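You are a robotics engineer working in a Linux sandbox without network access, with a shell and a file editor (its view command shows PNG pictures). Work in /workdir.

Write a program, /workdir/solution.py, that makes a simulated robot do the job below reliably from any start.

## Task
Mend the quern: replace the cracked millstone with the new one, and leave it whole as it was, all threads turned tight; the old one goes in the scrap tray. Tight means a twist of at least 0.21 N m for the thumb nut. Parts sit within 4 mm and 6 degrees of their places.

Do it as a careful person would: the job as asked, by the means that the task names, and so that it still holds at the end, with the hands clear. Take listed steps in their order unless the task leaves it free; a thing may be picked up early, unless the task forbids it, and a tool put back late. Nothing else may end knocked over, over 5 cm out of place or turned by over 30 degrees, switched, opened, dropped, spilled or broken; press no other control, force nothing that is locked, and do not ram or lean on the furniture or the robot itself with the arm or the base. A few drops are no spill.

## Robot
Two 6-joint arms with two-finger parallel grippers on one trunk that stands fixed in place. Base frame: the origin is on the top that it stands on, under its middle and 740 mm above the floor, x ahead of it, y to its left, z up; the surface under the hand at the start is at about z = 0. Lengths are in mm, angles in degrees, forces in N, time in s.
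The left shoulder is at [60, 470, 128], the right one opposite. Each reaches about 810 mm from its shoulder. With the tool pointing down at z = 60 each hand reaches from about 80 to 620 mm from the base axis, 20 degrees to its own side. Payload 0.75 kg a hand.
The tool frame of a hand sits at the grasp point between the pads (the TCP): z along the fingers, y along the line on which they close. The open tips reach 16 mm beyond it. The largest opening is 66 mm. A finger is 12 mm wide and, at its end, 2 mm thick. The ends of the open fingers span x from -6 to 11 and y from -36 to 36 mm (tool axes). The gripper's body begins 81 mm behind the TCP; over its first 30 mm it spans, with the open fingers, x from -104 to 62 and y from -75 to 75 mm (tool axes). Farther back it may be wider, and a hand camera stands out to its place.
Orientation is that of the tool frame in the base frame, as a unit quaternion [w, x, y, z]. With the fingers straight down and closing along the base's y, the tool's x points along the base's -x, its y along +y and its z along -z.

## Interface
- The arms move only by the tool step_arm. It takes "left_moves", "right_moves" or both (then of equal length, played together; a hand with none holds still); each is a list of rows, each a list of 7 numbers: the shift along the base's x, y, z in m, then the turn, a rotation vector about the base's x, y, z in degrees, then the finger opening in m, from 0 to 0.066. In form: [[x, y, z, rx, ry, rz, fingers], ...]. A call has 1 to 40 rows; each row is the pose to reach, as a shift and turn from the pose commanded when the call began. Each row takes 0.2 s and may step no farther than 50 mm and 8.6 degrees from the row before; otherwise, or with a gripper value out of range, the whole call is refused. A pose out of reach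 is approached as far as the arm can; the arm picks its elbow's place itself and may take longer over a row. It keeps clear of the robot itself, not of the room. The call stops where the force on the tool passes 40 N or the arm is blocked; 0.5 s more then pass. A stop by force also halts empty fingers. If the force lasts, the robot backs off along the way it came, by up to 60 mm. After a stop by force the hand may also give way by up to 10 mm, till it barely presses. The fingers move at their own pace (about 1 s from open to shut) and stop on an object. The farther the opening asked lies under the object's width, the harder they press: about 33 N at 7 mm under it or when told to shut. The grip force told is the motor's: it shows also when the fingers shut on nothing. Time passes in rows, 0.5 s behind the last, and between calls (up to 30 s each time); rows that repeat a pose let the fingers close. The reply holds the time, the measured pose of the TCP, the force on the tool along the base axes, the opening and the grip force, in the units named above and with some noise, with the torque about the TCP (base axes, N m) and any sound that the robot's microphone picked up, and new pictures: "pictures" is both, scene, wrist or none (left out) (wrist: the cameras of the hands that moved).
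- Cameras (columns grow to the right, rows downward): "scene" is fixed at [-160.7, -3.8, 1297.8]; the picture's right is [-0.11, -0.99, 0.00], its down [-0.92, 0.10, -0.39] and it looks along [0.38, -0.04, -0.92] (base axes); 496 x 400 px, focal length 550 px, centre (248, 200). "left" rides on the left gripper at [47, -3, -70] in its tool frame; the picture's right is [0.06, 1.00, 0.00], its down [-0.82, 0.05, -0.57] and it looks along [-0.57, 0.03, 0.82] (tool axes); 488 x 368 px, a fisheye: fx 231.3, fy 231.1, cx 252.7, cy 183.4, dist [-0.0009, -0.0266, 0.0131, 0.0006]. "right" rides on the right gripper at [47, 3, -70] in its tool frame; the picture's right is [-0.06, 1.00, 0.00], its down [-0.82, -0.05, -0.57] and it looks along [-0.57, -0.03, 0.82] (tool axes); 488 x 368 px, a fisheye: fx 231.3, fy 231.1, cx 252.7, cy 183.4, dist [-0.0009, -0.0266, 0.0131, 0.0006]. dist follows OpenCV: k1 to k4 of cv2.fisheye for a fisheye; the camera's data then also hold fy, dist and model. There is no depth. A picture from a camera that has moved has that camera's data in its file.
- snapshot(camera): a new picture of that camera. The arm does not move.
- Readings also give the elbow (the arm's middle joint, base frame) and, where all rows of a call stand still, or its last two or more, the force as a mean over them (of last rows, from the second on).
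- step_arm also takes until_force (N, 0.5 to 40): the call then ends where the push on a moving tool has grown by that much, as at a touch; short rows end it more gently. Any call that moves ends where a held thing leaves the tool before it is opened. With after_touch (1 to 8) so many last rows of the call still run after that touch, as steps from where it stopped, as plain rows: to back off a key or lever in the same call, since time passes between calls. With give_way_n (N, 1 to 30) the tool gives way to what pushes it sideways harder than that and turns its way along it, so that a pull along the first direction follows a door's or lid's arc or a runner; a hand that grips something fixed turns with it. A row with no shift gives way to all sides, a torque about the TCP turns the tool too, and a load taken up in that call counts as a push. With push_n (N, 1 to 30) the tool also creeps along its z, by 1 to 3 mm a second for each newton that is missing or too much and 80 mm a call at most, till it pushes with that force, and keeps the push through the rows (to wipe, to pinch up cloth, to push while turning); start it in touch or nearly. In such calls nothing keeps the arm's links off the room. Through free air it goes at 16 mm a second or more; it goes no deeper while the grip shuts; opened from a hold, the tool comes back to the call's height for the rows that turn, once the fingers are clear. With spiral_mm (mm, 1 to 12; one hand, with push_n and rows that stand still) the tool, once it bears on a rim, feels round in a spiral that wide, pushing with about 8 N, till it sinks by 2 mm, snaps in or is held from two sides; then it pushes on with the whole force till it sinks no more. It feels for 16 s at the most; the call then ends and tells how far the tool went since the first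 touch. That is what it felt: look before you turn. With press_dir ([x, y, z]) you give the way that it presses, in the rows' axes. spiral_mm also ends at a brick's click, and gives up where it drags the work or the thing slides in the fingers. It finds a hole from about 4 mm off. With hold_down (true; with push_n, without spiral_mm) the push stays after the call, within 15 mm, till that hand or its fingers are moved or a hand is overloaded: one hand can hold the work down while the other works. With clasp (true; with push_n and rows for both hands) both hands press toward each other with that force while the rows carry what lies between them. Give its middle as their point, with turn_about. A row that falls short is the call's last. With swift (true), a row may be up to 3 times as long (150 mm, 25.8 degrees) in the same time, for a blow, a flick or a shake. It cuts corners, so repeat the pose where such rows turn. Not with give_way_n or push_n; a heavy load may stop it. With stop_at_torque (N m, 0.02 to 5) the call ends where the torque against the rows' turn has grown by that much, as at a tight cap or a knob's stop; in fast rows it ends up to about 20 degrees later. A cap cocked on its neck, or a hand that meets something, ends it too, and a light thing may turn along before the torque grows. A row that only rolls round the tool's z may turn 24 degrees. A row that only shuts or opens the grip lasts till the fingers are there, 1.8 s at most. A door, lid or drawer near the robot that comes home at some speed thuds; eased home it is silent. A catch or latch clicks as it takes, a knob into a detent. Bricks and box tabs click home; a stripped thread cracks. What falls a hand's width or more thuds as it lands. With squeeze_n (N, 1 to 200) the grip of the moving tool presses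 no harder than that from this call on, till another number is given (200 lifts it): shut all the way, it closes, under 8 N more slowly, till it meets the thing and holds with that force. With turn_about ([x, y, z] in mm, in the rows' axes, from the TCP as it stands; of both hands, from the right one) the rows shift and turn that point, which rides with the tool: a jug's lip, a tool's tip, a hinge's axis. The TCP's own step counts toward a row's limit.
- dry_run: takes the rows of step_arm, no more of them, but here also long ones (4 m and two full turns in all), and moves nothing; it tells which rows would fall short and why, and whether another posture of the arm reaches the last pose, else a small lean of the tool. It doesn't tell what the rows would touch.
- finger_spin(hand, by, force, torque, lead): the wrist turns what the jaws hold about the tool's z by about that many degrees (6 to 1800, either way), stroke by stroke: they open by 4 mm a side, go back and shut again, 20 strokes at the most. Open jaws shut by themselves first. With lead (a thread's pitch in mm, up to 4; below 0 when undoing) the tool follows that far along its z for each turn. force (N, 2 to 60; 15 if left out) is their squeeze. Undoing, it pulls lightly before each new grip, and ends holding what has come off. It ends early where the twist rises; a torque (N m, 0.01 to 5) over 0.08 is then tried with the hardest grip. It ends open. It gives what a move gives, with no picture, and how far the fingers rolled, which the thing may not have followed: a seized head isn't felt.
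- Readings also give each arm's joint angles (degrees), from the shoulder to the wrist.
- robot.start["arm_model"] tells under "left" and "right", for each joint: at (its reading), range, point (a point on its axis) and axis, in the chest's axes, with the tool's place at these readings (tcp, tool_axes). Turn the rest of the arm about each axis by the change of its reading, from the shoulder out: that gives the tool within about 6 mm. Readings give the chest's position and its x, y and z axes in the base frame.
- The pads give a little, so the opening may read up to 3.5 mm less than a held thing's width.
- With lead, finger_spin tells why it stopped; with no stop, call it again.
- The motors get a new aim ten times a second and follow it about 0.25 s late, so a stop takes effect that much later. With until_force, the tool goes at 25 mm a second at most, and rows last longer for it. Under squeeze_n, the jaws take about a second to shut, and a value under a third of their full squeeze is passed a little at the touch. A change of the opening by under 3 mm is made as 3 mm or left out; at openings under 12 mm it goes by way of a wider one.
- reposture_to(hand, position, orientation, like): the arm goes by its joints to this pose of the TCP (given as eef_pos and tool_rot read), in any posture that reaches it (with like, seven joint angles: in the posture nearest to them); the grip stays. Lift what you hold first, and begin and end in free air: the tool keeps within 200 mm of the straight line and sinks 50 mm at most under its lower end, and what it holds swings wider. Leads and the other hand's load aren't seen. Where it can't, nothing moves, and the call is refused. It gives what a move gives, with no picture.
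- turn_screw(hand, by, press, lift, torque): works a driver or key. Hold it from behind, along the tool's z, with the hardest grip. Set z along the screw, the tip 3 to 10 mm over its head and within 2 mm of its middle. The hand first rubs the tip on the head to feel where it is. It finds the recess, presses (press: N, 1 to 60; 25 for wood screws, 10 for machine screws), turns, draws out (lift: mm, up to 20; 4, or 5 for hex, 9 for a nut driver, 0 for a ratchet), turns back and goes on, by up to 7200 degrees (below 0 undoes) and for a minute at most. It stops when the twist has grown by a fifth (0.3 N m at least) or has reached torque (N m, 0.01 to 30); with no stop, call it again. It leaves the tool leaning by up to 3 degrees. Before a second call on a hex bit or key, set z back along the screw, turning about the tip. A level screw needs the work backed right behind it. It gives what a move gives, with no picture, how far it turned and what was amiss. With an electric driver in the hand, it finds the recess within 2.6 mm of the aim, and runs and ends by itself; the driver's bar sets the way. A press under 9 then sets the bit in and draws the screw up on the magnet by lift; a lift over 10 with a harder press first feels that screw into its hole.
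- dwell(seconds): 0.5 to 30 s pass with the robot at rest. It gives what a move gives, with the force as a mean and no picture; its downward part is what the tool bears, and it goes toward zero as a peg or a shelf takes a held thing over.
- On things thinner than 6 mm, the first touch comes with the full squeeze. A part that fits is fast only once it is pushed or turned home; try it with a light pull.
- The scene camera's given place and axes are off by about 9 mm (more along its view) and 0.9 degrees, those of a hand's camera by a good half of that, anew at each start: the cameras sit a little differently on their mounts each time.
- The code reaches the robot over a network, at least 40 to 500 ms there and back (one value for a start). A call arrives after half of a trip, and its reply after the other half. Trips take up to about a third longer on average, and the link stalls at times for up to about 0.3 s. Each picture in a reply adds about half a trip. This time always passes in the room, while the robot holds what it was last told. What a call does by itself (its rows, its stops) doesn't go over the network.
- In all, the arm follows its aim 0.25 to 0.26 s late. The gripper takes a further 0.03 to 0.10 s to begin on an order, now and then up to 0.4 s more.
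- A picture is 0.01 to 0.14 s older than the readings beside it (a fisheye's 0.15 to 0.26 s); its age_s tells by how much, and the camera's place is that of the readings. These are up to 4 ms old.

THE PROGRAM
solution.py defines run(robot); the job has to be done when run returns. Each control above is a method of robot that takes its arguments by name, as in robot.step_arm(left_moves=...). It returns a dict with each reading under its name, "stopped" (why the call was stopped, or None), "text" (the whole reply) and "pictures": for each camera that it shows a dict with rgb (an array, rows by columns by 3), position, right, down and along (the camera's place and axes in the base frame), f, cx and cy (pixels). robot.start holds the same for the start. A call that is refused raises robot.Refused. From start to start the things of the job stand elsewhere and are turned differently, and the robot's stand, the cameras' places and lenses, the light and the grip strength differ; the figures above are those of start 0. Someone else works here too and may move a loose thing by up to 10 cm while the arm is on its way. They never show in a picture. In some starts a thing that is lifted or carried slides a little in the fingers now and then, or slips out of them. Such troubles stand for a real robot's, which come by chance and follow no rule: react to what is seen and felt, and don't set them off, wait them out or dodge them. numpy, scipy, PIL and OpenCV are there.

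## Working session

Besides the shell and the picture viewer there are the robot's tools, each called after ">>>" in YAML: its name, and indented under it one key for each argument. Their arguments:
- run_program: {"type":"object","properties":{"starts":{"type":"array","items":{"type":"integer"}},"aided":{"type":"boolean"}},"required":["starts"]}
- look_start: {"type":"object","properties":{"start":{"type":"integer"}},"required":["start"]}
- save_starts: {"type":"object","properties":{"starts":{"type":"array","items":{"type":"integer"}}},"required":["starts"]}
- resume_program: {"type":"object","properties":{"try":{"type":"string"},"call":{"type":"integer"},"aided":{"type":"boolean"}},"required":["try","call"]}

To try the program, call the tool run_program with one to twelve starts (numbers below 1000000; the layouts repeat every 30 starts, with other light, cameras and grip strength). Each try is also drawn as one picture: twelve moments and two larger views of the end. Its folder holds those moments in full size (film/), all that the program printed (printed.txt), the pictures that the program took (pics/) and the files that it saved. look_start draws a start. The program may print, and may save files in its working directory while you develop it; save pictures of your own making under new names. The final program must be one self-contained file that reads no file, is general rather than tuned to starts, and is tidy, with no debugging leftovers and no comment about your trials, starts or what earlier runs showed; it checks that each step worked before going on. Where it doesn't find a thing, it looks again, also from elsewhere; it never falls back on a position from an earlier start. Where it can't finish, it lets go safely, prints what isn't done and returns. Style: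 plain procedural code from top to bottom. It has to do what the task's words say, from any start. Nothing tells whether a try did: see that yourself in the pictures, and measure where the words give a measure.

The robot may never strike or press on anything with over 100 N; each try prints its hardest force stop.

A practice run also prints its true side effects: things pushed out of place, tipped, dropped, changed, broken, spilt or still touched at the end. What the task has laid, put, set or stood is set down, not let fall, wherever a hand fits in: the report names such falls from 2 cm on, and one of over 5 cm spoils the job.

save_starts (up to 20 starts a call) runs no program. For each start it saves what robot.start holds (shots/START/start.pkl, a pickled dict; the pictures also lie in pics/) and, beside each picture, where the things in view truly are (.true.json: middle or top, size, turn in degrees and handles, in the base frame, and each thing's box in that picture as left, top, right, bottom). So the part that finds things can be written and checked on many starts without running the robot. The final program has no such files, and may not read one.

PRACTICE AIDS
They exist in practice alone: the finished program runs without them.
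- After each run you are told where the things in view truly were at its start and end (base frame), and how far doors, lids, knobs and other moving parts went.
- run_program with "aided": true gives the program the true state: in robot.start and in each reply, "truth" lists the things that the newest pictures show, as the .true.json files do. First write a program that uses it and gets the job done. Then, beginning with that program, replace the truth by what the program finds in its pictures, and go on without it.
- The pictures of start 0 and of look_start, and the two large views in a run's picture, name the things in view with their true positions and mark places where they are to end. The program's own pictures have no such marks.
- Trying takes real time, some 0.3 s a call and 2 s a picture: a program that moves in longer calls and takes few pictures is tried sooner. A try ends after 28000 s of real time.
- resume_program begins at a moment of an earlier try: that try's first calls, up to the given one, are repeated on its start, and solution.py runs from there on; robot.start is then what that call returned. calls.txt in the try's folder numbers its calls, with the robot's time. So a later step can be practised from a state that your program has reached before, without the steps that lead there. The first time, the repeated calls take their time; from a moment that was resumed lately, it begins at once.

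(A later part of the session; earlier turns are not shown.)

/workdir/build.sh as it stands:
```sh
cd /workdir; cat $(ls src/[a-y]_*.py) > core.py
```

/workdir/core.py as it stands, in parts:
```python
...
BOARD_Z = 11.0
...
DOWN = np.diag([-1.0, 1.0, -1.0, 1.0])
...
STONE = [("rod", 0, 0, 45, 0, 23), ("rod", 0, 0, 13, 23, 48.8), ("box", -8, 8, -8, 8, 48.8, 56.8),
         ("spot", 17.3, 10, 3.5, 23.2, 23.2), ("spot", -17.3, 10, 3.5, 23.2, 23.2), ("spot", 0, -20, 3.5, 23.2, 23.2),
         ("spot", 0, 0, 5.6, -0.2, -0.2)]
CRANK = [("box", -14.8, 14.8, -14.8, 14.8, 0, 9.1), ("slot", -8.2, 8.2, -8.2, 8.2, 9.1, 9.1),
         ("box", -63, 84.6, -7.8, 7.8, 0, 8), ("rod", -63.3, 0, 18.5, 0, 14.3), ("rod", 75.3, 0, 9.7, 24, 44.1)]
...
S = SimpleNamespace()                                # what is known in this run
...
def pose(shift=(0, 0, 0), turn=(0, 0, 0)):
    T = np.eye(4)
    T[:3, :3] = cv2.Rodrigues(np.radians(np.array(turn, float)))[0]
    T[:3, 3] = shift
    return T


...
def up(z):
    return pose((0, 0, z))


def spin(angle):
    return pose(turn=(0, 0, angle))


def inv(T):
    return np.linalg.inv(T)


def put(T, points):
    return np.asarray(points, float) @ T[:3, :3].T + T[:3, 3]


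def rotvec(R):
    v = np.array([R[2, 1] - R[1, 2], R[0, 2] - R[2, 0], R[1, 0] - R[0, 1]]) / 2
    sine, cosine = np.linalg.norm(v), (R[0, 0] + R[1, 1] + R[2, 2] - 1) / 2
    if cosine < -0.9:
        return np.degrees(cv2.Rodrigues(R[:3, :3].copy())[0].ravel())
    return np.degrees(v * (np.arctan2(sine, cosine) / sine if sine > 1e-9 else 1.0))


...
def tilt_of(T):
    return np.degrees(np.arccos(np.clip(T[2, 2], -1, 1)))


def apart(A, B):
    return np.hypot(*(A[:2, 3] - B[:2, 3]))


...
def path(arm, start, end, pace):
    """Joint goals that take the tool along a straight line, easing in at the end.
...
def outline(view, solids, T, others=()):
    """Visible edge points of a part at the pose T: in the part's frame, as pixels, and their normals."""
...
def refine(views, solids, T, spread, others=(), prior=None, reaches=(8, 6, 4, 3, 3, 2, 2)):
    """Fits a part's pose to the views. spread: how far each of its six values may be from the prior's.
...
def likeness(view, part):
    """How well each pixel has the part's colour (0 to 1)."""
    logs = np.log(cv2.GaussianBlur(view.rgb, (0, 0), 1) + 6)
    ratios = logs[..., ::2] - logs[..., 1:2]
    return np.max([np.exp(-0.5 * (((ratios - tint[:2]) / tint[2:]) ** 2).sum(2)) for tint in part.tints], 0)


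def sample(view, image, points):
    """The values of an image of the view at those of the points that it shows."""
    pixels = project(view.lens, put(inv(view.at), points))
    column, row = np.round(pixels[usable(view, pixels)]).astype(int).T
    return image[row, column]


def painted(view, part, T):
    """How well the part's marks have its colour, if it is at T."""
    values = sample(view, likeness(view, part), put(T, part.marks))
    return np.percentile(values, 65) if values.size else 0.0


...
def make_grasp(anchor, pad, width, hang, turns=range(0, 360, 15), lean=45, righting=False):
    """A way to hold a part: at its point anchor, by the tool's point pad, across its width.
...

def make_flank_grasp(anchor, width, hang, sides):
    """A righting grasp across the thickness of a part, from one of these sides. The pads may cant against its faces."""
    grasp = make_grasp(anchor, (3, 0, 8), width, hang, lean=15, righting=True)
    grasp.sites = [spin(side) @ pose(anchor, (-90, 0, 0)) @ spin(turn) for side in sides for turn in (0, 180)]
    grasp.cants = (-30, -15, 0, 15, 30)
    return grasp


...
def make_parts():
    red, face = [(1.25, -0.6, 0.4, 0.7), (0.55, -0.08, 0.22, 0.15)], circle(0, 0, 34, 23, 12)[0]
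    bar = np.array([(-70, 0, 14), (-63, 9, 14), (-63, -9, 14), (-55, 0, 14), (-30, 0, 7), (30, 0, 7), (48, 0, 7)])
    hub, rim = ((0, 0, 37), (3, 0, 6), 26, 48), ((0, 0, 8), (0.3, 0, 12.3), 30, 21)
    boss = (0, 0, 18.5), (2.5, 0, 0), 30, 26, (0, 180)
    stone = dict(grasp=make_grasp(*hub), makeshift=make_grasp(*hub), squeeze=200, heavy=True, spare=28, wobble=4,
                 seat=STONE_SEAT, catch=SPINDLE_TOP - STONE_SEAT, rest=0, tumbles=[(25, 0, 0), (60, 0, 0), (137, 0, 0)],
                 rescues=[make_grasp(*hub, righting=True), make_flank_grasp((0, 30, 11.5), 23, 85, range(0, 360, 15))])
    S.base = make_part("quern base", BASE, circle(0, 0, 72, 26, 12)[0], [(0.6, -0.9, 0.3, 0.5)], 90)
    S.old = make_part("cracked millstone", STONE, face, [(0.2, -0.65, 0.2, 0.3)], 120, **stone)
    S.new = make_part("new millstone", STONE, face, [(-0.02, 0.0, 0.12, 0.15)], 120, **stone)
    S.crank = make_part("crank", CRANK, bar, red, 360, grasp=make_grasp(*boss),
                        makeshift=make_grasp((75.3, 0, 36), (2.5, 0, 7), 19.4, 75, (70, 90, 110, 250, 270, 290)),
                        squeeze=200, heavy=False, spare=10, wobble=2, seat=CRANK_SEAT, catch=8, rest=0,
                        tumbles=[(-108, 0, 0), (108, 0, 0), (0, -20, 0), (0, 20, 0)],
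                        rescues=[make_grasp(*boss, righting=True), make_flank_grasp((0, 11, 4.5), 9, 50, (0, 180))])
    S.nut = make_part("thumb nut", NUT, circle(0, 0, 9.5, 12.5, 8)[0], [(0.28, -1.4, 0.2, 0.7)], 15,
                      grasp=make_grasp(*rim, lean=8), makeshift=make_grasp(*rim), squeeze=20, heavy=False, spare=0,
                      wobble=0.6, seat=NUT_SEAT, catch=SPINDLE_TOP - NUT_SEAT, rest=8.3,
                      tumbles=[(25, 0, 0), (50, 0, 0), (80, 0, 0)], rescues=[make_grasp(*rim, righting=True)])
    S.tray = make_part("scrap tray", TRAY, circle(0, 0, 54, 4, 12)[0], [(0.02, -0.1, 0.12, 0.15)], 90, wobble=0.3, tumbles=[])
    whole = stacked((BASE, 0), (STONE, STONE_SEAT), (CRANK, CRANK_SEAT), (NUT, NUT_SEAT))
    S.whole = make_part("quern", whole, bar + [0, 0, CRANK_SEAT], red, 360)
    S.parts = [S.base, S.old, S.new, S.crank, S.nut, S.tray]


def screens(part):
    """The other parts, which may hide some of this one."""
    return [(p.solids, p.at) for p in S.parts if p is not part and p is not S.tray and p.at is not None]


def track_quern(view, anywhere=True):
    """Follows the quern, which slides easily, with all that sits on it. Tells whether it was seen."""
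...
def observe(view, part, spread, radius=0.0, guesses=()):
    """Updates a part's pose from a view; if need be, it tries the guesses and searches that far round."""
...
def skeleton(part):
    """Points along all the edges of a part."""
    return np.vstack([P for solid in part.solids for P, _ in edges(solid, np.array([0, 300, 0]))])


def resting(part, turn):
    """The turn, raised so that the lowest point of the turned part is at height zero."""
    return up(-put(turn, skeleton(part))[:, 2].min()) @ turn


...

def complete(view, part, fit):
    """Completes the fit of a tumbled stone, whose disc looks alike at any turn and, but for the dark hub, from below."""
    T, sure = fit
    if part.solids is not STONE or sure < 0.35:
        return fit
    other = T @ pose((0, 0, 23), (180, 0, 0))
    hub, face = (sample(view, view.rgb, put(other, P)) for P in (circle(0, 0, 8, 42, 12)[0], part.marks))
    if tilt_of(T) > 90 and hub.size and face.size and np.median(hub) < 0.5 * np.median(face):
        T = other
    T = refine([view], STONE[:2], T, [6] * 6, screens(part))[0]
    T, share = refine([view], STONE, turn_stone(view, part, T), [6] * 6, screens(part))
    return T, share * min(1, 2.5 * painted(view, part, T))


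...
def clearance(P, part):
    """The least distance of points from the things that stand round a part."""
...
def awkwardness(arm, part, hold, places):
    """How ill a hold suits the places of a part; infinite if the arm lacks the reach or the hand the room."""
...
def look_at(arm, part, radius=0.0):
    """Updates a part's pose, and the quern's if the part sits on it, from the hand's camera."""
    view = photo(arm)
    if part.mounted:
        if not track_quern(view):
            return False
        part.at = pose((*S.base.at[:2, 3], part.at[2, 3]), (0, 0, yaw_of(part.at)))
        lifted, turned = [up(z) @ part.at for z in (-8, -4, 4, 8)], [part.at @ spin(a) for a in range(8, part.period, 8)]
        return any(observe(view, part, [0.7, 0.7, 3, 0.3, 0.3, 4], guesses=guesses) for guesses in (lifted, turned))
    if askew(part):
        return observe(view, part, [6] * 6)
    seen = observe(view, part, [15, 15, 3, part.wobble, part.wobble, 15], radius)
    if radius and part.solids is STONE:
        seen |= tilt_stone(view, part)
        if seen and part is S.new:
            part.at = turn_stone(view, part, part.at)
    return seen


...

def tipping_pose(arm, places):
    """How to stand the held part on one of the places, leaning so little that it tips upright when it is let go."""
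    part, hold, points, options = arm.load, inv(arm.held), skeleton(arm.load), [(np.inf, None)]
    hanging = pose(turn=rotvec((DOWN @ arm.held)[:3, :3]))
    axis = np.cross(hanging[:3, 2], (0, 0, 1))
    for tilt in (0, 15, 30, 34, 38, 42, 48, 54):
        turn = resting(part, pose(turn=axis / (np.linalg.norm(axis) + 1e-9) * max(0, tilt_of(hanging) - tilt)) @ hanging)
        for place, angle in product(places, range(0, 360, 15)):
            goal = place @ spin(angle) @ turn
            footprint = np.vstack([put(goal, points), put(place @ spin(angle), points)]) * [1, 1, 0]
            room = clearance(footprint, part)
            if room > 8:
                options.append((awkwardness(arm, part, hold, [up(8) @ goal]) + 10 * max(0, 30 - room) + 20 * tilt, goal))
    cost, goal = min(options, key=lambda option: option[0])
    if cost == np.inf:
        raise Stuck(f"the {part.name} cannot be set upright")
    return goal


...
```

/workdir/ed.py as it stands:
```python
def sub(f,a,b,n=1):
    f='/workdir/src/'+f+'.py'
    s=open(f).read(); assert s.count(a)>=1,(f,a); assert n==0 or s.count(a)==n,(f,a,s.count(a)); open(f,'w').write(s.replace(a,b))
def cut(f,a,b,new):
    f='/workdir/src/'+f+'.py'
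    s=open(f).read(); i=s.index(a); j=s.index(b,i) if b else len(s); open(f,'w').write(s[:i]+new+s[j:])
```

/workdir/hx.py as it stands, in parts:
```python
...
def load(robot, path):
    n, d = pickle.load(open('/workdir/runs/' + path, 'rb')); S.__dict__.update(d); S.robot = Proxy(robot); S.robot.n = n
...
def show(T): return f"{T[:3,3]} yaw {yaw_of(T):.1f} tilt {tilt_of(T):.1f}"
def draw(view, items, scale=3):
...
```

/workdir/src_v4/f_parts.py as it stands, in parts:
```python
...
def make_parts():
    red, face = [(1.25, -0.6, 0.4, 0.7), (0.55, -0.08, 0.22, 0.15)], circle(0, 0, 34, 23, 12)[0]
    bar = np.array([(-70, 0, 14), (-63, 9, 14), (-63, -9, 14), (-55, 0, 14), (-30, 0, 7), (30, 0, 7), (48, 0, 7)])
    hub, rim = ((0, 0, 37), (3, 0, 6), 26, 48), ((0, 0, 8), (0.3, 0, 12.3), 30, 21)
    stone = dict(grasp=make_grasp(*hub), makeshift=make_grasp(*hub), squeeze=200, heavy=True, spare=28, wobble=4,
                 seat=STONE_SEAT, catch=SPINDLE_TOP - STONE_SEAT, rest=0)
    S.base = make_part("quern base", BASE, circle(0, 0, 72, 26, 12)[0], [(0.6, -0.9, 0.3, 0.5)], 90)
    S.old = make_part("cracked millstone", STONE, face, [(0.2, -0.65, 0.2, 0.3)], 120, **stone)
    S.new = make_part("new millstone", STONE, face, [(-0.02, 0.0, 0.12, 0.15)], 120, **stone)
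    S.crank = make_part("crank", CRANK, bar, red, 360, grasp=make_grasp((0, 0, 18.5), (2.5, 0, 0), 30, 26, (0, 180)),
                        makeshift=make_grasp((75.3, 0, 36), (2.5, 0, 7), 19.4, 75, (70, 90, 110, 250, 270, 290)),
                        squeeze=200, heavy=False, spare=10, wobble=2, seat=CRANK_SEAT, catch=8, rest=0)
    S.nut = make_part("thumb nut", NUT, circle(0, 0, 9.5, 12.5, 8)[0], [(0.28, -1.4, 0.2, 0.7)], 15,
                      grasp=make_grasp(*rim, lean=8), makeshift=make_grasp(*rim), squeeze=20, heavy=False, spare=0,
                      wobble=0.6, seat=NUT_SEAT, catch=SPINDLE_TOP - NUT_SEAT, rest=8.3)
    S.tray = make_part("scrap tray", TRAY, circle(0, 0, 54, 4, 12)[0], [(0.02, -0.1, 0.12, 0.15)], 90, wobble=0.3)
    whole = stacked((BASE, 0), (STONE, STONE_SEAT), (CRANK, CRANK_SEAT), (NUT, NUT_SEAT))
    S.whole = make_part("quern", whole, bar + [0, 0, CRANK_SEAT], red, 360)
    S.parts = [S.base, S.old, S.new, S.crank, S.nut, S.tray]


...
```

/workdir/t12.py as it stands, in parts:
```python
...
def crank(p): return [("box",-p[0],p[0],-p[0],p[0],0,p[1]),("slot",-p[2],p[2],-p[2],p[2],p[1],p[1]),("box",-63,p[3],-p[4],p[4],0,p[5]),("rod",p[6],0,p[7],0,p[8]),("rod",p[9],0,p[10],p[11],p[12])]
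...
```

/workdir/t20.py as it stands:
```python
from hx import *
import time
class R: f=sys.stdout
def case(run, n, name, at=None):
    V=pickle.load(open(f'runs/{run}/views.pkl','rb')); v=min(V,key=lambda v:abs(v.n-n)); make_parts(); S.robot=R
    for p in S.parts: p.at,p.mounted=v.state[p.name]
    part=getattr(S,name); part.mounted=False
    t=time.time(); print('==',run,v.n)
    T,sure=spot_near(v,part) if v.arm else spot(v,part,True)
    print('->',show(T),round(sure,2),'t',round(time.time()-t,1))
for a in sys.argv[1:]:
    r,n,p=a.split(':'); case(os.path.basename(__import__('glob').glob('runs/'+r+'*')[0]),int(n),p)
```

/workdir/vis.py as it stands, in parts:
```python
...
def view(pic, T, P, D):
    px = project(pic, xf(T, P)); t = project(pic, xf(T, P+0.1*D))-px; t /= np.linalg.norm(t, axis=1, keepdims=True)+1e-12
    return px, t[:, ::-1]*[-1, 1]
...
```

```bash
cd /workdir; export OMP_NUM_THREADS=1; cp -r src src_v6; cat > p2.py <<'E'
from ed import *
sub('f_parts','tumbles=[(-108, 0, 0), (108, 0, 0), (0, -20, 0), (0, 20, 0)],','tumbles=[(-100, 0, 0), (100, 0, 0), (0, -20, 0), (0, 20, 0), (0, -168.6, 0)],')
E
python3 p2.py; sh build.sh; nproc; (python3 t20.py 092_start124:224:crank 092_start124:227:crank 092_start124:236:crank > o1.txt 2>&1 &  python3 t20.py 092_start124:241:crank 092_start124:357:crank 092_start124:360:crank > o2.txt 2>&1 & python3 t20.py 092_start109:365:crank 092_start109:369:crank 092_start109:380:crank 092_start109:482:crank > o3.txt 2>&1 & wait); cat o1.txt o2.txt o3.txt
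```

```text
1
== 092_start124 224
    quern seen 0.85 [359.2  48.6  10.8] yaw -84.7 tilt 0.0
    likeliest [('0.56', '[433.8 201.8  20.2] yaw 13.9 tilt 4.3'), ('0.37', '[434.7 202.7  33.5] yaw -163.1 tilt 100.4'), ('0.56', '[443.  194.2  33.5] yaw -165.5 tilt 79.9'), ('0.63', '[432.  198.1  37.8] yaw 11.7 tilt 17.4'), ('0.58', '[420.8 195.3  38.3] yaw 18.8 tilt 21.8'), ('0.81', '[431.  198.1  40.9] yaw 12.8 tilt 172.2')]
-> [431.  198.1  40.9] yaw 12.8 tilt 172.2 0.81 t 60.3
== 092_start124 227
    likeliest [('0.60', '[433.9 201.9  11. ] yaw 12.7 tilt 0.0'), ('0.53', '[434.4 185.   31. ] yaw 14.0 tilt 97.6'), ('0.46', '[443.5 189.2  31.4] yaw -159.4 tilt 96.7'), ('0.64', '[429.  202.5  37.5] yaw 15.3 tilt 28.3'), ('0.70', '[415.  198.8  40.2] yaw 11.6 tilt 17.2'), ('0.73', '[427.6 202.1  41.3] yaw 13.3 tilt 169.9')]
-> [427.6 202.1  41.3] yaw 13.3 tilt 169.9 0.73 t 19.2
== 092_start124 236
    quern seen 0.78 [359.5  48.5  10.7] yaw -84.7 tilt 0.0
    likeliest [('0.61', '[435.1 200.9  17.1] yaw 11.9 tilt 2.6'), ('0.61', '[429.4 182.   29.4] yaw 12.4 tilt 98.7'), ('0.50', '[427.8 208.3  34.7] yaw 11.5 tilt 86.9'), ('0.81', '[432.  201.1  33. ] yaw 12.6 tilt 11.2'), ('0.71', '[425.7 200.   36.3] yaw 11.1 tilt 11.6'), ('0.80', '[430.2 200.9  43. ] yaw 12.6 tilt 172.3')]
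-> [432.  201.1  33. ] yaw 12.6 tilt 11.2 0.81 t 19.1
== 092_start124 241
    likeliest [('0.52', '[435.  199.9  16. ] yaw 11.4 tilt 3.7'), ('0.58', '[467.7 187.7  29. ] yaw 14.4 tilt 102.6'), ('0.27', '[435.  210.1  33.8] yaw 13.7 tilt 92.2'), ('0.72', '[434.2 201.5  33.4] yaw 13.9 tilt 16.1'), ('0.67', '[434.8 201.2  30.1] yaw 13.2 tilt 12.5'), ('0.68', '[431.9 201.7  43.7] yaw 13.5 tilt 167.9')]
-> [434.2 201.5  33.4] yaw 13.9 tilt 16.1 0.72 t 23.3
== 092_start124 357
    likeliest [('0.75', '[219.5 239.8  11. ] yaw -154.0 tilt 0.0'), ('0.59', '[213.8 228.8  32.2] yaw 26.3 tilt 94.3'), ('0.37', '[230.2 264.1  32.2] yaw 33.7 tilt 93.6'), ('0.73', '[216.3 238.7  40. ] yaw -154.7 tilt 15.8'), ('0.76', '[220.5 240.7  38.6] yaw -153.3 tilt 21.4'), ('0.81', '[217.8 239.6  42. ] yaw -154.2 tilt 173.7')]
-> [219.5 239.8  11. ] yaw -154.0 tilt 0.0 0.75 t 23.7
== 092_start124 360
    likeliest [('0.48', '[223.5 237.8  14.2] yaw -153.2 tilt 2.5'), ('0.39', '[214.7 213.6  30.4] yaw 31.6 tilt 105.8'), ('0.52', '[230.4 222.5  29.8] yaw -153.1 tilt 105.7'), ('0.51', '[219.8 240.5  34.1] yaw -154.9 tilt 15.4'), ('0.53', '[224.2 241.5  32.6] yaw -150.0 tilt 17.0'), ('0.63', '[222.2 243.   46.8] yaw -155.4 tilt 162.0')]
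-> [222.2 243.   46.8] yaw -155.4 tilt 162.0 0.63 t 25.9
== 092_start109 365
    quern seen 0.89 [343.5 -29.   10.9] yaw -70.0 tilt 0.1
    likeliest [('0.36', '[ 365.3 -167.3   10.1] yaw 178.1 tilt 1.0'), ('0.51', '[ 358.5 -155.9   33. ] yaw -179.6 tilt 92.7'), ('0.40', '[ 354.7 -158.9   29. ] yaw 165.2 tilt 102.5'), ('0.44', '[ 368.3 -157.2   37.1] yaw 176.6 tilt 22.5'), ('0.39', '[ 363.9 -159.5   34.8] yaw -5.6 tilt 23.0'), ('0.41', '[ 368.3 -160.3   38.5] yaw 179.7 tilt 167.6')]
-> [ 358.5 -155.9   33. ] yaw -179.6 tilt 92.7 0.51 t 51.2
== 092_start109 369
    likeliest [('0.54', '[ 363.2 -164.5   11. ] yaw -179.2 tilt 0.0'), ('0.59', '[ 356.4 -155.8   30.8] yaw 179.7 tilt 90.7'), ('0.77', '[ 356.  -156.8   31.3] yaw -0.5 tilt 94.0'), ('0.48', '[ 335.2 -163.2   38. ] yaw -179.9 tilt 22.3'), ('0.50', '[ 359.5 -162.7   41.6] yaw -178.2 tilt 17.2'), ('0.45', '[ 370.3 -162.4   41.8] yaw -178.9 tilt 173.3')]
-> [ 356.  -156.8   31.3] yaw -0.5 tilt 94.0 0.77 t 20.4
== 092_start109 380
    likeliest [('0.44', '[ 355.4 -158.3    8.2] yaw 0.1 tilt 1.5'), ('0.65', '[ 363.5 -157.5   28.9] yaw 176.3 tilt 99.6'), ('0.66', '[ 354.2 -159.7   41.6] yaw 0.4 tilt 99.3'), ('0.40', '[ 360.1 -161.4   37. ] yaw -1.6 tilt 18.6'), ('0.37', '[ 345.6 -162.5   45.4] yaw 2.8 tilt 22.4'), ('0.44', '[ 365.2 -168.1   43.8] yaw -178.2 tilt 167.4')]
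-> [ 354.2 -159.7   41.6] yaw 0.4 tilt 99.3 0.66 t 9.7
== 092_start109 482
    quern seen 0.91 [344.2 -28.9  11.3] yaw -70.0 tilt 0.0
    likeliest [('0.47', '[441.8  -1.4   6.8] yaw 118.7 tilt 3.6'), ('0.44', '[453.7  10.4  26.5] yaw 118.5 tilt 96.8'), ('0.57', '[451.    7.8  26.5] yaw -75.3 tilt 116.7'), ('0.45', '[439.   -1.9  26.5] yaw 120.6 tilt 19.0'), ('0.42', '[429.9  -9.   35.5] yaw -66.3 tilt 10.3'), ('0.45', '[439.9   1.7  31.5] yaw 112.5 tilt 176.7')]
-> [441.8  -1.4   6.8] yaw 118.7 tilt 3.6 0.47 t 32.3
```

```bash
cd /workdir; export OMP_NUM_THREADS=1; cat > t21.py <<'E'
from hx import *
import glob
class R: f=open('/dev/null','w')
def ratio(view,T):
    eye = put(inv(T), view.at[:3, 3]) - (75.3, 0, 0)
    above=eye[2]/np.linalg.norm(eye)
    end,bar=(sample(view, view.rgb[...,0], put(T,[(x,y,z) for x in xs for y in (-2,2)])) for xs,z in (((72,75,78),14 if above>0 else 0),((-40,-30,30,40),4)))
    return above,(np.median(end)/np.median(bar) if end.size and bar.size else None)
for run in sys.argv[1:]:
  for d in sorted(glob.glob('runs/'+run+'*')):
    if not os.path.exists(d+'/views.pkl'): continue
    V=pickle.load(open(d+'/views.pkl','rb')); make_parts(); S.robot=R; out=[]
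    for v in V:
        st=getattr(v,'after',None) or v.state
        T=st['crank'][0]
        if T is None: continue
        T2,sure=refine([v],CRANK,T,[3,3,3,2,2,3])
        if sure<0.45: continue
        a,r=ratio(v,T2)
        if r is not None: out.append(f"{v.n}{v.arm.name[0] if v.arm else 's'}:{a:.1f}/{r:.2f}")
    print(d,' '.join(out))
E
time python3 t21.py 092 091_start108 091_start105 090_start97 090_start99
```

```text
runs/092_start100 72s:0.9/0.52 74s:0.9/0.50 76s:0.9/0.50 89l:0.8/0.29 101l:0.8/0.30 112l:0.8/0.30 116l:0.8/0.29 128l:0.8/0.30 139l:0.8/0.27 149l:0.8/0.30 163l:0.8/0.29 170l:0.8/0.28 203l:0.8/0.31 206l:0.7/0.31 213l:0.6/0.30 219l:0.6/0.34 223l:0.6/0.30 232l:0.6/0.24 236l:0.7/0.24 243r:0.8/0.12 246r:0.7/0.10 253r:0.7/0.11 285r:0.4/0.06 287r:0.4/0.05 296l:0.6/0.16 300l:0.5/0.15 343l:0.8/0.27 346l:0.7/0.24 350l:0.6/0.24 353l:0.6/0.24 358l:0.6/0.28 363l:0.6/0.30 369l:0.6/0.32 380l:0.6/0.31 390l:0.6/0.30 394l:0.7/0.31 440l:0.8/0.40
runs/092_start102 68s:1.0/0.53 70s:1.0/0.53 72s:1.0/0.53 77r:0.9/0.47 85r:0.7/0.32 96r:0.7/0.32 109r:0.7/0.34 123r:0.7/0.31 126r:0.7/0.35 137r:0.7/0.36 148r:0.7/0.34 162r:0.7/0.34 166r:0.7/0.36 226r:0.8/0.37 229r:0.7/0.33 233r:0.6/0.31 239r:0.6/0.28 251s:0.9/0.32 257r:1.0/0.26 262r:1.0/0.42 269r:0.9/0.37 274r:0.9/0.37 279r:0.9/0.36 288r:0.9/0.33 292r:1.0/0.42 296r:0.8/0.22 299r:0.7/0.18 305r:0.6/0.16 310r:0.6/0.20 315r:0.6/0.22 324r:0.6/0.15 328r:0.7/0.17 333r:0.8/0.22 336r:0.8/0.21 344r:0.7/0.17 352r:0.8/0.24 359r:0.5/0.13 363s:0.9/0.34 367r:0.5/0.13 374r:0.4/0.12 378r:0.5/0.14 380r:0.5/0.13 390l:0.3/0.29 394l:0.3/0.23 398l:0.3/0.23 403l:0.3/0.26 444r:0.8/0.19 447r:0.7/0.15 454r:0.6/0.15 459r:0.6/0.19 465r:0.7/0.27 470r:0.7/0.32 482r:0.7/0.30 490r:0.7/0.31 494r:0.8/0.37 517r:0.9/0.45 521r:0.9/0.46 529r:0.9/0.49 533r:0.9/0.56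 625r:0.7/0.42
runs/092_start107 72s:1.0/0.43 74s:1.0/0.42 76s:1.0/0.42 90l:0.8/0.24 94l:0.8/0.25 106l:0.8/0.24 119l:0.8/0.24 131l:0.8/0.25 144l:0.8/0.27 149l:0.8/0.21 158l:0.8/0.24 162l:0.8/0.26 173l:0.8/0.21 181l:0.9/0.28 206l:0.8/0.26 209l:0.7/0.27 214l:0.6/0.25 220l:0.6/0.24 225l:0.6/0.21 234l:0.6/0.15 238l:0.7/0.17 246r:0.8/0.11 249r:0.8/0.12 257r:0.8/0.10 265r:0.9/0.14 348l:0.8/0.23 351l:0.7/0.16 355l:0.6/0.16 360l:0.6/0.22 365l:0.6/0.24 373l:0.6/0.25 380l:0.6/0.26 389l:0.6/0.25 393l:0.7/0.25 451l:0.9/0.28 465l:0.9/0.27 470l:0.9/0.27 480l:0.9/0.29 487l:0.9/0.29 500l:0.9/0.30 511l:0.9/0.31 521l:0.9/0.24 533l:0.9/0.26 548l:0.8/0.24
runs/092_start109 70s:0.9/0.49 72s:0.9/0.47 74s:0.9/0.47 80r:0.9/0.39 86r:0.6/0.34 100r:0.6/0.36 114r:0.6/0.35 128r:0.6/0.35 139r:0.6/0.34 149r:0.6/0.31 160r:0.7/0.32 168r:0.8/0.33 192r:0.7/0.33 195r:0.7/0.31 203r:0.6/0.32 209r:0.6/0.31 215r:0.6/0.27 224r:0.6/0.21 228r:0.7/0.19 233r:0.8/0.22 236r:0.8/0.23 243r:0.8/0.23 251r:0.9/0.24 272r:0.5/0.13 274r:0.5/0.16 341r:0.8/0.21 344r:0.7/0.18 352r:0.6/0.20 357r:0.6/0.23 384s:-0.2/0.97 388r:-0.0/0.66 391r:0.0/0.27 395r:0.0/0.26 401r:-0.0/0.71 404r:0.0/0.29 408r:0.0/0.23 412r:0.0/0.21 418r:-0.0/0.70 421r:0.0/0.24 427r:0.0/0.21 430r:0.0/0.20 438r:0.0/0.28 441r:0.0/0.22 445r:0.0/0.27 451r:-0.0/0.79 454r:-0.0/0.85 458r:-0.0/0.70 463r:-0.0/1.03 466r:-0.0/0.78 469r:-0.0/0.80
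runs/092_start124 74s:0.9/0.57 76s:0.9/0.52 78s:0.9/0.54 84l:0.7/0.40 89l:0.9/0.33 103l:0.8/0.33 114l:0.8/0.34 121l:0.9/0.34 125l:0.9/0.34 135l:0.9/0.34 145l:0.9/0.35 149l:0.9/0.35 158l:0.9/0.35 168l:0.9/0.34 200l:0.8/0.35 203l:0.7/0.36 211l:0.6/0.34 217l:0.6/0.34 244l:0.8/1.00 247l:0.7/1.01 252l:0.6/1.04 257l:0.6/1.06 261l:0.6/1.11 266l:0.6/1.02 271l:0.6/1.19 277l:0.7/1.09 281l:0.8/0.99 286l:0.8/1.05 295l:0.8/1.17 300l:0.9/1.06 304l:0.9/0.74 309l:1.0/0.79 319l:1.0/0.76 324l:1.0/0.35 328l:1.0/0.36 332l:1.0/0.37 347s:0.9/0.53 376s:1.0/1.01 395s:1.0/1.00 410l:1.0/1.02 414s:1.0/0.99
runs/091_start108 69s:1.0/0.58 71s:1.0/0.60 73s:1.0/0.58 83l:0.8/0.32 95l:0.8/0.31 99l:0.8/0.30 111l:0.8/0.31 125l:0.8/0.30 139l:0.8/0.30 143l:0.8/0.30 156l:0.8/0.28 165l:0.8/0.26 170l:0.8/0.31 178l:1.0/0.29 204l:0.8/0.36 207l:0.7/0.33 215l:0.6/0.34 222l:0.8/0.40 225l:0.8/0.37 228l:0.7/0.36 233l:0.6/0.36 239l:0.6/0.37 244l:0.6/0.31 254l:0.6/0.27 258l:0.7/0.26 265r:0.6/0.18 269r:0.5/0.16 276r:0.5/0.41 318l:0.5/0.23 321l:0.6/0.24 324l:0.6/0.28 327l:0.5/0.25 331l:0.4/0.29 345l:0.8/0.17 356l:0.8/0.23 370l:0.6/0.22 374l:0.7/0.21 379l:0.8/0.27 382l:0.7/0.28 389l:0.6/0.29 394l:0.6/0.30 404s:0.9/0.31 408l:1.0/0.50 412l:0.9/0.38 417l:0.9/0.36 422l:0.9/0.37 427l:0.9/0.45 436l:0.9/0.40 440l:1.0/0.46 444l:0.8/0.29 447l:0.7/0.24 451l:0.6/0.24 456l:0.6/0.29 461l:0.6/0.36 467l:0.6/0.38 475l:0.6/0.37 483l:0.6/0.35 487l:0.7/0.36 543l:0.9/0.33 553l:0.9/0.34 562l:0.9/0.32 573l:0.9/0.33 583l:0.9/0.30 586l:0.9/0.29 597l:0.9/0.31 608l:0.9/0.32
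runs/091_start105 69s:1.0/0.60 71s:1.0/0.60 73s:1.0/0.56 84l:0.8/0.32 95l:0.8/0.33 102l:0.8/0.33 113l:0.8/0.33 126l:0.8/0.31 139l:0.8/0.32 148l:0.8/0.32 154l:0.8/0.34 164l:0.8/0.31 172l:1.0/0.36 197l:0.7/0.37 200l:0.7/0.34 204l:0.6/0.34 210l:0.6/0.34 215l:0.6/0.34 224l:0.6/0.25 228l:0.7/0.22 234r:0.7/0.16 237r:0.6/0.17 241r:0.6/0.21 270r:0.3/0.62 272r:0.3/1.10 326l:0.7/0.20 331l:0.8/0.25 334l:0.7/0.23 341l:0.6/0.24 346l:0.6/0.30 351l:0.6/0.35 355l:0.6/0.35 359l:0.6/0.35 366l:0.6/0.35 378l:0.6/0.35 382l:0.8/0.39 425l:0.8/0.47 433l:1.0/0.54 445l:1.0/0.55 459l:1.0/0.54 469l:1.0/0.57 480l:1.0/0.59 492l:1.0/0.56 521l:0.8/0.41
runs/090_start97 69s:1.0/0.42 71s:1.0/0.42 73s:1.0/0.42 83l:0.8/0.26 93l:0.8/0.25 106l:0.8/0.27 120l:0.8/0.25 131l:0.8/0.25 135l:0.8/0.25 147l:0.8/0.26 157l:0.8/0.26 162l:0.8/0.25 170l:1.0/0.40 193l:0.8/0.29 196l:0.7/0.29 200l:0.6/0.30 206l:0.6/0.29 211l:0.6/0.29 220l:0.6/0.22 224l:0.7/0.21 231r:0.7/0.11 234r:0.6/0.12 242r:0.6/0.14 272r:0.3/0.64 274r:0.3/0.73 279l:0.6/0.20 313l:0.9/0.18 332l:0.8/0.16 337l:0.8/0.25 340l:0.7/0.21 344l:0.6/0.20 349l:0.6/0.26 354l:0.6/0.29 359l:0.6/0.29 366l:0.6/0.29 374l:0.6/0.31 378l:0.7/0.29 416l:0.8/0.37 516l:0.8/0.27
runs/090_start99 72s:1.0/0.56 74s:1.0/0.57 76s:1.0/0.57 82l:0.7/0.36 87l:0.9/0.35 99l:0.9/0.31 110l:0.9/0.34 121l:0.9/0.36 133l:0.9/0.36 145l:0.9/0.32 152l:0.9/0.37 156l:0.9/0.38 166l:0.9/0.35 174l:1.0/0.36 193l:0.1/0.37 198l:0.8/0.34 201l:0.7/0.33 206l:0.6/0.31 212l:0.6/0.32 217l:0.6/0.30 226l:0.6/0.20 230l:0.7/0.23 339s:0.9/0.30 343l:1.0/0.54 346l:1.0/0.35 350l:0.9/0.30 355l:0.9/0.35 360l:0.9/0.43 369l:0.9/0.35 373l:1.0/0.39 377l:0.8/0.26 380l:0.7/0.18 385l:0.6/0.21 390l:0.6/0.25 395l:0.6/0.30 403l:0.6/0.31 417l:0.6/0.29 427l:0.6/0.34 431l:0.7/0.34 480l:0.8/0.39 578l:0.8/0.30
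real	0m12.672s
user	0m10.670s
sys	0m1.837s
```

```bash
cd /workdir; export OMP_NUM_THREADS=1; cat > t21.py <<'E'
from hx import *
import glob
class R: f=open('/dev/null','w')
def ratio(view,T):
    eye = put(inv(T), view.at[:3, 3]) - (75.3, 0, 0)
    above=eye[2]/np.linalg.norm(eye)
    end,bar=(sample(view, view.rgb, put(T,P)) for P in ([(x,0,z) for x in (72,75,78) for z in ((0,) if above<-0.45 else (26,32))],S.crank.marks))
    if not(end.size and bar.size): return None
    r,g,b=np.median(end,0)
    return above,r/np.median(bar[:,0]),b/r
for run in sys.argv[1:]:
  for d in sorted(glob.glob('runs/'+run+'*')):
    if not os.path.exists(d+'/views.pkl'): continue
    V=pickle.load(open(d+'/views.pkl','rb')); make_parts(); S.robot=R; out=[]; A=[]
    for v in V:
        st=getattr(v,'after',None) or v.state
        T=st['crank'][0]
        if T is None: continue
        T2,sure=refine([v],CRANK,T,[3,3,3,2,2,3])
        if sure<0.5: continue
        r=ratio(v,T2)
        if r is None: continue
        if r[1]>0.66 or r[2]>1.05: out.append(f"{v.n}{v.arm.name[0] if v.arm else 's'}:{r[0]:.1f}/{r[1]:.2f}/{r[2]:.2f}")
        else: A.append(r)
    print(d,len(A),np.round(np.max(A,0),2).tolist() if A else '',' '.join(out))
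E
time python3 t21.py 092 091 090 089 088 08[0-7] 2>&1 | cut -c1-600
```

```text
runs/092_start100 36 [0.95, 0.52, 0.77] 
runs/092_start102 58 [0.97, 0.55, 0.87] 
runs/092_start107 44 [0.98, 0.35, 0.47] 
runs/092_start109 45 [0.92, 0.52, 0.67] 
runs/092_start124 24 [1.0, 0.58, 0.7] 244l:0.8/1.22/0.74 247l:0.7/1.31/0.76 257l:0.6/1.36/0.76 261l:0.6/1.35/0.75 266l:0.6/1.24/0.73 271l:0.6/1.15/0.86 277l:0.7/1.22/0.84 281l:0.8/1.21/0.75 286l:0.8/1.05/0.89 295l:0.8/1.41/0.77 300l:0.9/1.56/0.78 376s:1.0/0.99/0.04 395s:1.0/0.98/0.05 410l:1.0/1.01/0.04 414s:1.0/0.98/0.03
runs/091_start101 20 [0.99, 0.55, 0.96] 
runs/091_start105 39 [0.99, 0.41, 0.9] 
runs/091_start106 40 [0.93, 0.37, 0.56] 
runs/091_start107 52 [0.98, 0.37, 0.56] 
runs/091_start108 60 [0.98, 0.52, 0.71] 412l:0.9/0.74/0.92 417l:0.9/0.68/0.88 422l:0.9/0.70/0.92 427l:0.9/0.79/0.95 436l:0.9/0.75/0.92 440l:1.0/0.77/0.91
runs/090_start100 27 [0.95, 0.52, 0.77] 
runs/090_start96 37 [0.99, 0.64, 0.74] 
runs/090_start97 38 [0.98, 0.41, 0.62] 
runs/090_start98 37 [0.99, 0.42, 0.76] 
runs/090_start99 39 [0.98, 0.62, 0.89] 
runs/089_start94 6 [0.95, 0.48, 0.48] 
runs/088_start94 1 [0.95, 0.47, 0.56] 
runs/080_start70 2 [0.98, 0.34, 0.51] 
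runs/081_start70 6 [0.98, 0.3, 0.59] 
runs/082_start70 3 [0.98, 0.32, 0.58] 
runs/083_start70 4 [0.88, 0.36, 0.25] 
runs/084_start70 2 [0.98, 0.28, 0.54] 
runs/085_start94 11 [0.95, 0.53, 0.59] 
runs/086_start94 10 [0.95, 0.42, 0.56] 
runs/087_start70 8 [0.99, 0.52, 0.71] 
real	0m20.577s
user	0m18.297s
sys	0m1.811s
```

```bash
cd /workdir; export OMP_NUM_THREADS=1; cat > p2.py <<'E'
from ed import *
sub('f_parts','tumbles=[(-100, 0, 0), (100, 0, 0), (0, -20, 0), (0, 20, 0), (0, -168.6, 0)],',
 'tumbles=[(roll, 0, 0) for roll in (-108, -92, 92, 108)] + [(0, pitch, 0) for pitch in (-20, 20, -168.6)],')
sub('f_parts','''                        rescues=[make_grasp(*boss, righting=True), make_flank_grasp((0, 11, 4.5), 9, 50, (0, 180))])''',
'''                        rescues=[make_rescue((0, 0, 4.5), (2.5, 0, 14), 30, 60, (0, 180), (0, 180), 45),
                                 make_rescue((75.3, 0, 34), (2.5, 0, 11.5), 19.4, 75, (-90, 90), (90, 270), 15),
                                 make_flank_grasp((0, 11, 4.5), 9, 50, (0, 180))])''')
sub('f_parts','''def make_flank_grasp(''','''def make_rescue(anchor, pad, width, hang, rolls, turns, lean):
    """A righting grasp for the crank, from these directions round its length."""
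    grasp = make_grasp(anchor, pad, width, hang, lean=lean, righting=True)
    grasp.sites = [pose(anchor, (roll, 0, 0)) @ spin(turn) for roll in rolls for turn in turns]
    return grasp


def make_flank_grasp(''')
sub('f_parts','''    boss = (0, 0, 18.5), (2.5, 0, 0), 30, 26, (0, 180)
''','')
sub('f_parts','grasp=make_grasp(*boss),','grasp=make_grasp((0, 0, 18.5), (2.5, 0, 0), 30, 26, (0, 180)),')
sub('f_parts','''def complete(view, part, fit):
    """Completes the fit of a tumbled stone, whose disc looks alike at any turn and, but for the dark hub, from below."""
    T, sure = fit
''','''def grounded(view, part, T):
    """The pose T of the tumbled crank, whose distance shows poorly, pushed along the line of sight onto the board."""
    low, sight = put(T, skeleton(part))[:, 2].min() - BOARD_Z, T[:3, 3] - view.at[:3, 3]
    return pose(sight / -sight[2] * low) @ T if part is S.crank and 0 < low < 19 else T


def complete(view, part, fit):
    """Completes the fit of a tumbled part. A stone's disc looks alike at any turn and, but for the dark hub, from below."""
    T, sure = fit
''')
sub('f_parts','''    if part.solids is not STONE or sure < 0.35:
        return fit
''','''    if part.solids is not STONE or sure < 0.35:
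        return grounded(view, part, T), sure
''')
sub('g_hands','''        return observe(view, part, [6] * 6)
''','''        seen = observe(view, part, [6] * 6)
        part.at = grounded(view, part, part.at)
        return seen
''')
sub('d_vision','''def painted(view, part, T):
    """How well the part's marks have its colour, if it is at T."""
    values = sample(view, likeness(view, part), put(T, part.marks))
    return np.percentile(values, 65) if values.size else 0.0
''','''def knob_agrees(view, T):
    """Whether the crank's end looks as it would at T: from below the red bar shows there, else the dark brown knob."""
    eye = put(inv(T), view.at[:3, 3]) - (75, 0, 0)
    below = eye[2] < -0.45 * np.linalg.norm(eye)
    end = sample(view, view.rgb, put(T, [(x, 0, z) for x in (72, 75, 78) for z in ((0,) if below else (26, 32))]))
    bar = sample(view, view.rgb, put(T, S.crank.marks))
    if not (end.size and bar.size):
        return True
    (red, _, blue), bright = np.median(end, 0), np.median(bar[:, 0])
    return red > 0.75 * bright if below else blue / 1.25 < red < 0.88 * bright


def painted(view, part, T):
    """How well the part's marks have its colour, if it is at T."""
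    values = sample(view, likeness(view, part), put(T, part.marks))
    return np.percentile(values, 65) if values.size and (part is not S.crank or knob_agrees(view, T)) else 0.0
''')
cut('h_job','def tipping_pose(','    cost, goal = min(options','''def tipping_turns(arm):
    """Attitudes from which the held part tips upright when it is let go; the upturned crank first tips onto its side."""
    hanging = pose(turn=rotvec((DOWN @ arm.held)[:3, :3]))
    if arm.load is S.crank and tilt_of(hanging) > 140:
        return [pose(turn=(roll, 0, 0)) for roll in (-134, -128, -122, 122, 128, 134)]
    axis = np.cross(hanging[:3, 2], (0, 0, 1))
    return [pose(turn=axis / (np.linalg.norm(axis) + 1e-9) * max(0, tilt_of(hanging) - tilt)) @ hanging
            for tilt in (0, 15, 30, 34, 38, 42, 48, 54)]


def tipping_pose(arm, places):
    """How to stand the held part on one of the places, leaning as little as the hand allows."""
    part, hold, points, options = arm.load, inv(arm.held), skeleton(arm.load), [(np.inf, None)]
    for turn in [resting(part, turn) for turn in tipping_turns(arm)]:
        for place, angle in product(places, range(0, 360, 15)):
            goal = place @ spin(angle) @ turn
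            footprint = np.vstack([put(goal, points), put(place @ spin(angle), points)]) * [1, 1, 0]
            room = clearance(footprint, part)
            if room > 8:
                cost = 10 * max(0, 30 - room) + 20 * tilt_of(turn) + 0.4 * apart(place, part.at)
                options.append((cost + awkwardness(arm, part, hold, [up(8) @ goal]), goal))
''')
E
python3 p2.py; sh build.sh; python3 t20.py 092_start124:236:crank 092_start124:241:crank 092_start124:357:crank 092_start109:380:crank 092_start109:482:crank
```

```text
== 092_start124 236
    quern seen 0.78 [359.5  48.5  10.7] yaw -84.7 tilt 0.0
    likeliest [('0.61', '[435.1 200.9  17.1] yaw 11.9 tilt 2.6'), ('0.00', '[427.  181.6  31.9] yaw 11.9 tilt 99.4'), ('0.00', '[429.2 181.8  29.9] yaw 12.4 tilt 99.2'), ('0.59', '[447.6 211.9  27.5] yaw 11.3 tilt 86.7'), ('0.53', '[433.2 209.   30.9] yaw 11.6 tilt 87.3'), ('0.81', '[435.  201.1  26.8] yaw 12.6 tilt 11.2'), ('0.71', '[429.5 200.1  28.1] yaw 11.1 tilt 11.6'), ('0.80', '[430.2 200.9  43. ] yaw 12.6 tilt 172.3')]
-> [435.  201.1  26.8] yaw 12.6 tilt 11.2 0.81 t 22.2
== 092_start124 241
    likeliest [('0.00', '[435.  199.9  16. ] yaw 11.4 tilt 3.7'), ('0.53', '[437.6 182.1  26.1] yaw 12.0 tilt 102.7'), ('0.57', '[467.7 187.5  28.4] yaw 14.3 tilt 102.4'), ('0.00', '[445.2 210.8  26.4] yaw 11.4 tilt 83.3'), ('0.47', '[441.8 194.   37.4] yaw -167.1 tilt 102.1'), ('0.72', '[434.2 201.5  33.1] yaw 13.9 tilt 16.1'), ('0.67', '[435.2 201.   28.3] yaw 13.2 tilt 12.5'), ('0.68', '[432.3 201.5  41.6] yaw 13.5 tilt 167.9')]
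-> [434.2 201.5  33.1] yaw 13.9 tilt 16.1 0.72 t 18.7
== 092_start124 357
    likeliest [('0.00', '[219.5 239.8  11. ] yaw -154.0 tilt 0.0'), ('0.39', '[213.5 250.9  33.6] yaw -149.7 tilt 104.0'), ('0.33', '[205.5 249.6  29.1] yaw -149.3 tilt 90.3'), ('0.00', '[216.4 230.4  29.5] yaw -147.8 tilt 92.6'), ('0.47', '[206.4 243.7  31.1] yaw 27.5 tilt 95.9'), ('0.00', '[217.3 239.   33. ] yaw -154.7 tilt 15.8'), ('0.00', '[220.6 240.7  38.6] yaw -153.2 tilt 21.7'), ('0.81', '[217.8 239.6  42. ] yaw -154.2 tilt 173.7')]
-> [217.8 239.6  42. ] yaw -154.2 tilt 173.7 0.81 t 17.2
== 092_start109 380
    likeliest [('0.44', '[ 355.4 -158.3    8.2] yaw 0.1 tilt 1.5'), ('0.00', '[ 364.5 -157.3   27.8] yaw 175.8 tilt 99.5'), ('0.41', '[ 355.1 -147.2   23.7] yaw -179.1 tilt 98.8'), ('0.62', '[ 358.3 -159.2   28.5] yaw 0.1 tilt 94.6'), ('0.69', '[ 360.  -158.7   35.4] yaw 0.9 tilt 99.5'), ('0.40', '[ 360.2 -161.3   36.6] yaw -1.6 tilt 18.6'), ('0.25', '[ 360.3 -164.    30.6] yaw -176.4 tilt 13.4'), ('0.44', '[ 365.7 -167.8   41.5] yaw -178.2 tilt 167.4')]
-> [ 360.  -158.7   35.4] yaw 0.9 tilt 99.5 0.69 t 11.2
== 092_start109 482
    quern seen 0.91 [344.2 -28.9  11.3] yaw -70.0 tilt 0.0
    likeliest [('0.00', '[436.5  10.   10.9] yaw -77.2 tilt 2.0'), ('0.40', '[453.5  10.4  27.1] yaw 118.4 tilt 98.7'), ('0.42', '[453.9  10.6  25.9] yaw 118.5 tilt 95.4'), ('0.00', '[447.4   8.4  20.5] yaw -72.0 tilt 91.1'), ('0.54', '[450.9   8.3  26. ] yaw -74.4 tilt 118.3'), ('0.45', '[439.   -1.9  26.5] yaw 120.6 tilt 19.0'), ('0.39', '[442.5   2.4  16.5] yaw 110.3 tilt 5.3'), ('0.45', '[439.9   1.7  31.5] yaw 112.5 tilt 176.7')]
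-> [450.9   8.3  26. ] yaw -74.4 tilt 118.3 0.54 t 46.3
```

```bash
cd /workdir; export OMP_NUM_THREADS=1; cat > t22.py <<'E'
from hx import *
class R: f=sys.stdout
V=pickle.load(open('runs/092_start109/views.pkl','rb')); v=V[-1]; make_parts(); S.robot=R
for p in S.parts: p.at,p.mounted=v.state[p.name]
track_quern(v)
for roll in (92,-92):
    T=pose((434.5,1.4,25.3))@spin(109.5)@pose(turn=(roll,0,0))
    T,s=refine([v],CRANK,T,[6]*6,screens(S.crank)); print(show(T),s,knob_agrees(v,T),T[:3,0])
    print(sample(v,v.rgb,put(T,[(x,0,z) for x in (72,75,78) for z in (26,32)])), sample(v,v.rgb,put(T,S.crank.marks))[:,0])
    im=draw(v,[(outline(v,CRANK,T)[1],(0,255,0))],4); cv2.imwrite(f'v/k{roll}.png',im[250:800,450:1200])
cv2.imwrite('v/a.png',np.hstack([cv2.imread('v/k92.png'),cv2.imread('v/k-92.png')]))
E
python3 t22.py
```

```text
    quern seen 0.91 [344.2 -28.9  11.3] yaw -70.0 tilt 0.0
[435.    1.5  24.7] yaw 109.7 tilt 91.1 0.6884058 False [-0.3  0.9 -0. ]
[[21. 10.  3.]
 [22. 11.  2.]
 [24. 11.  3.]
 [26. 13.  4.]
 [34. 20. 11.]
 [34. 21.  9.]] [117. 130.  73. 149. 110. 121. 121.]
[435.1   0.5  25.8] yaw 110.2 tilt 93.0 0.7274802 False [-0.3  0.9 -0. ]
[[105.  68.  34.]
 [118.  80.  42.]
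 [110.  74.  38.]
 [122.  84.  46.]
 [109.  72.  35.]
 [127.  86.  47.]] [105. 102.  18.  98.   3.   5.   8.]
```

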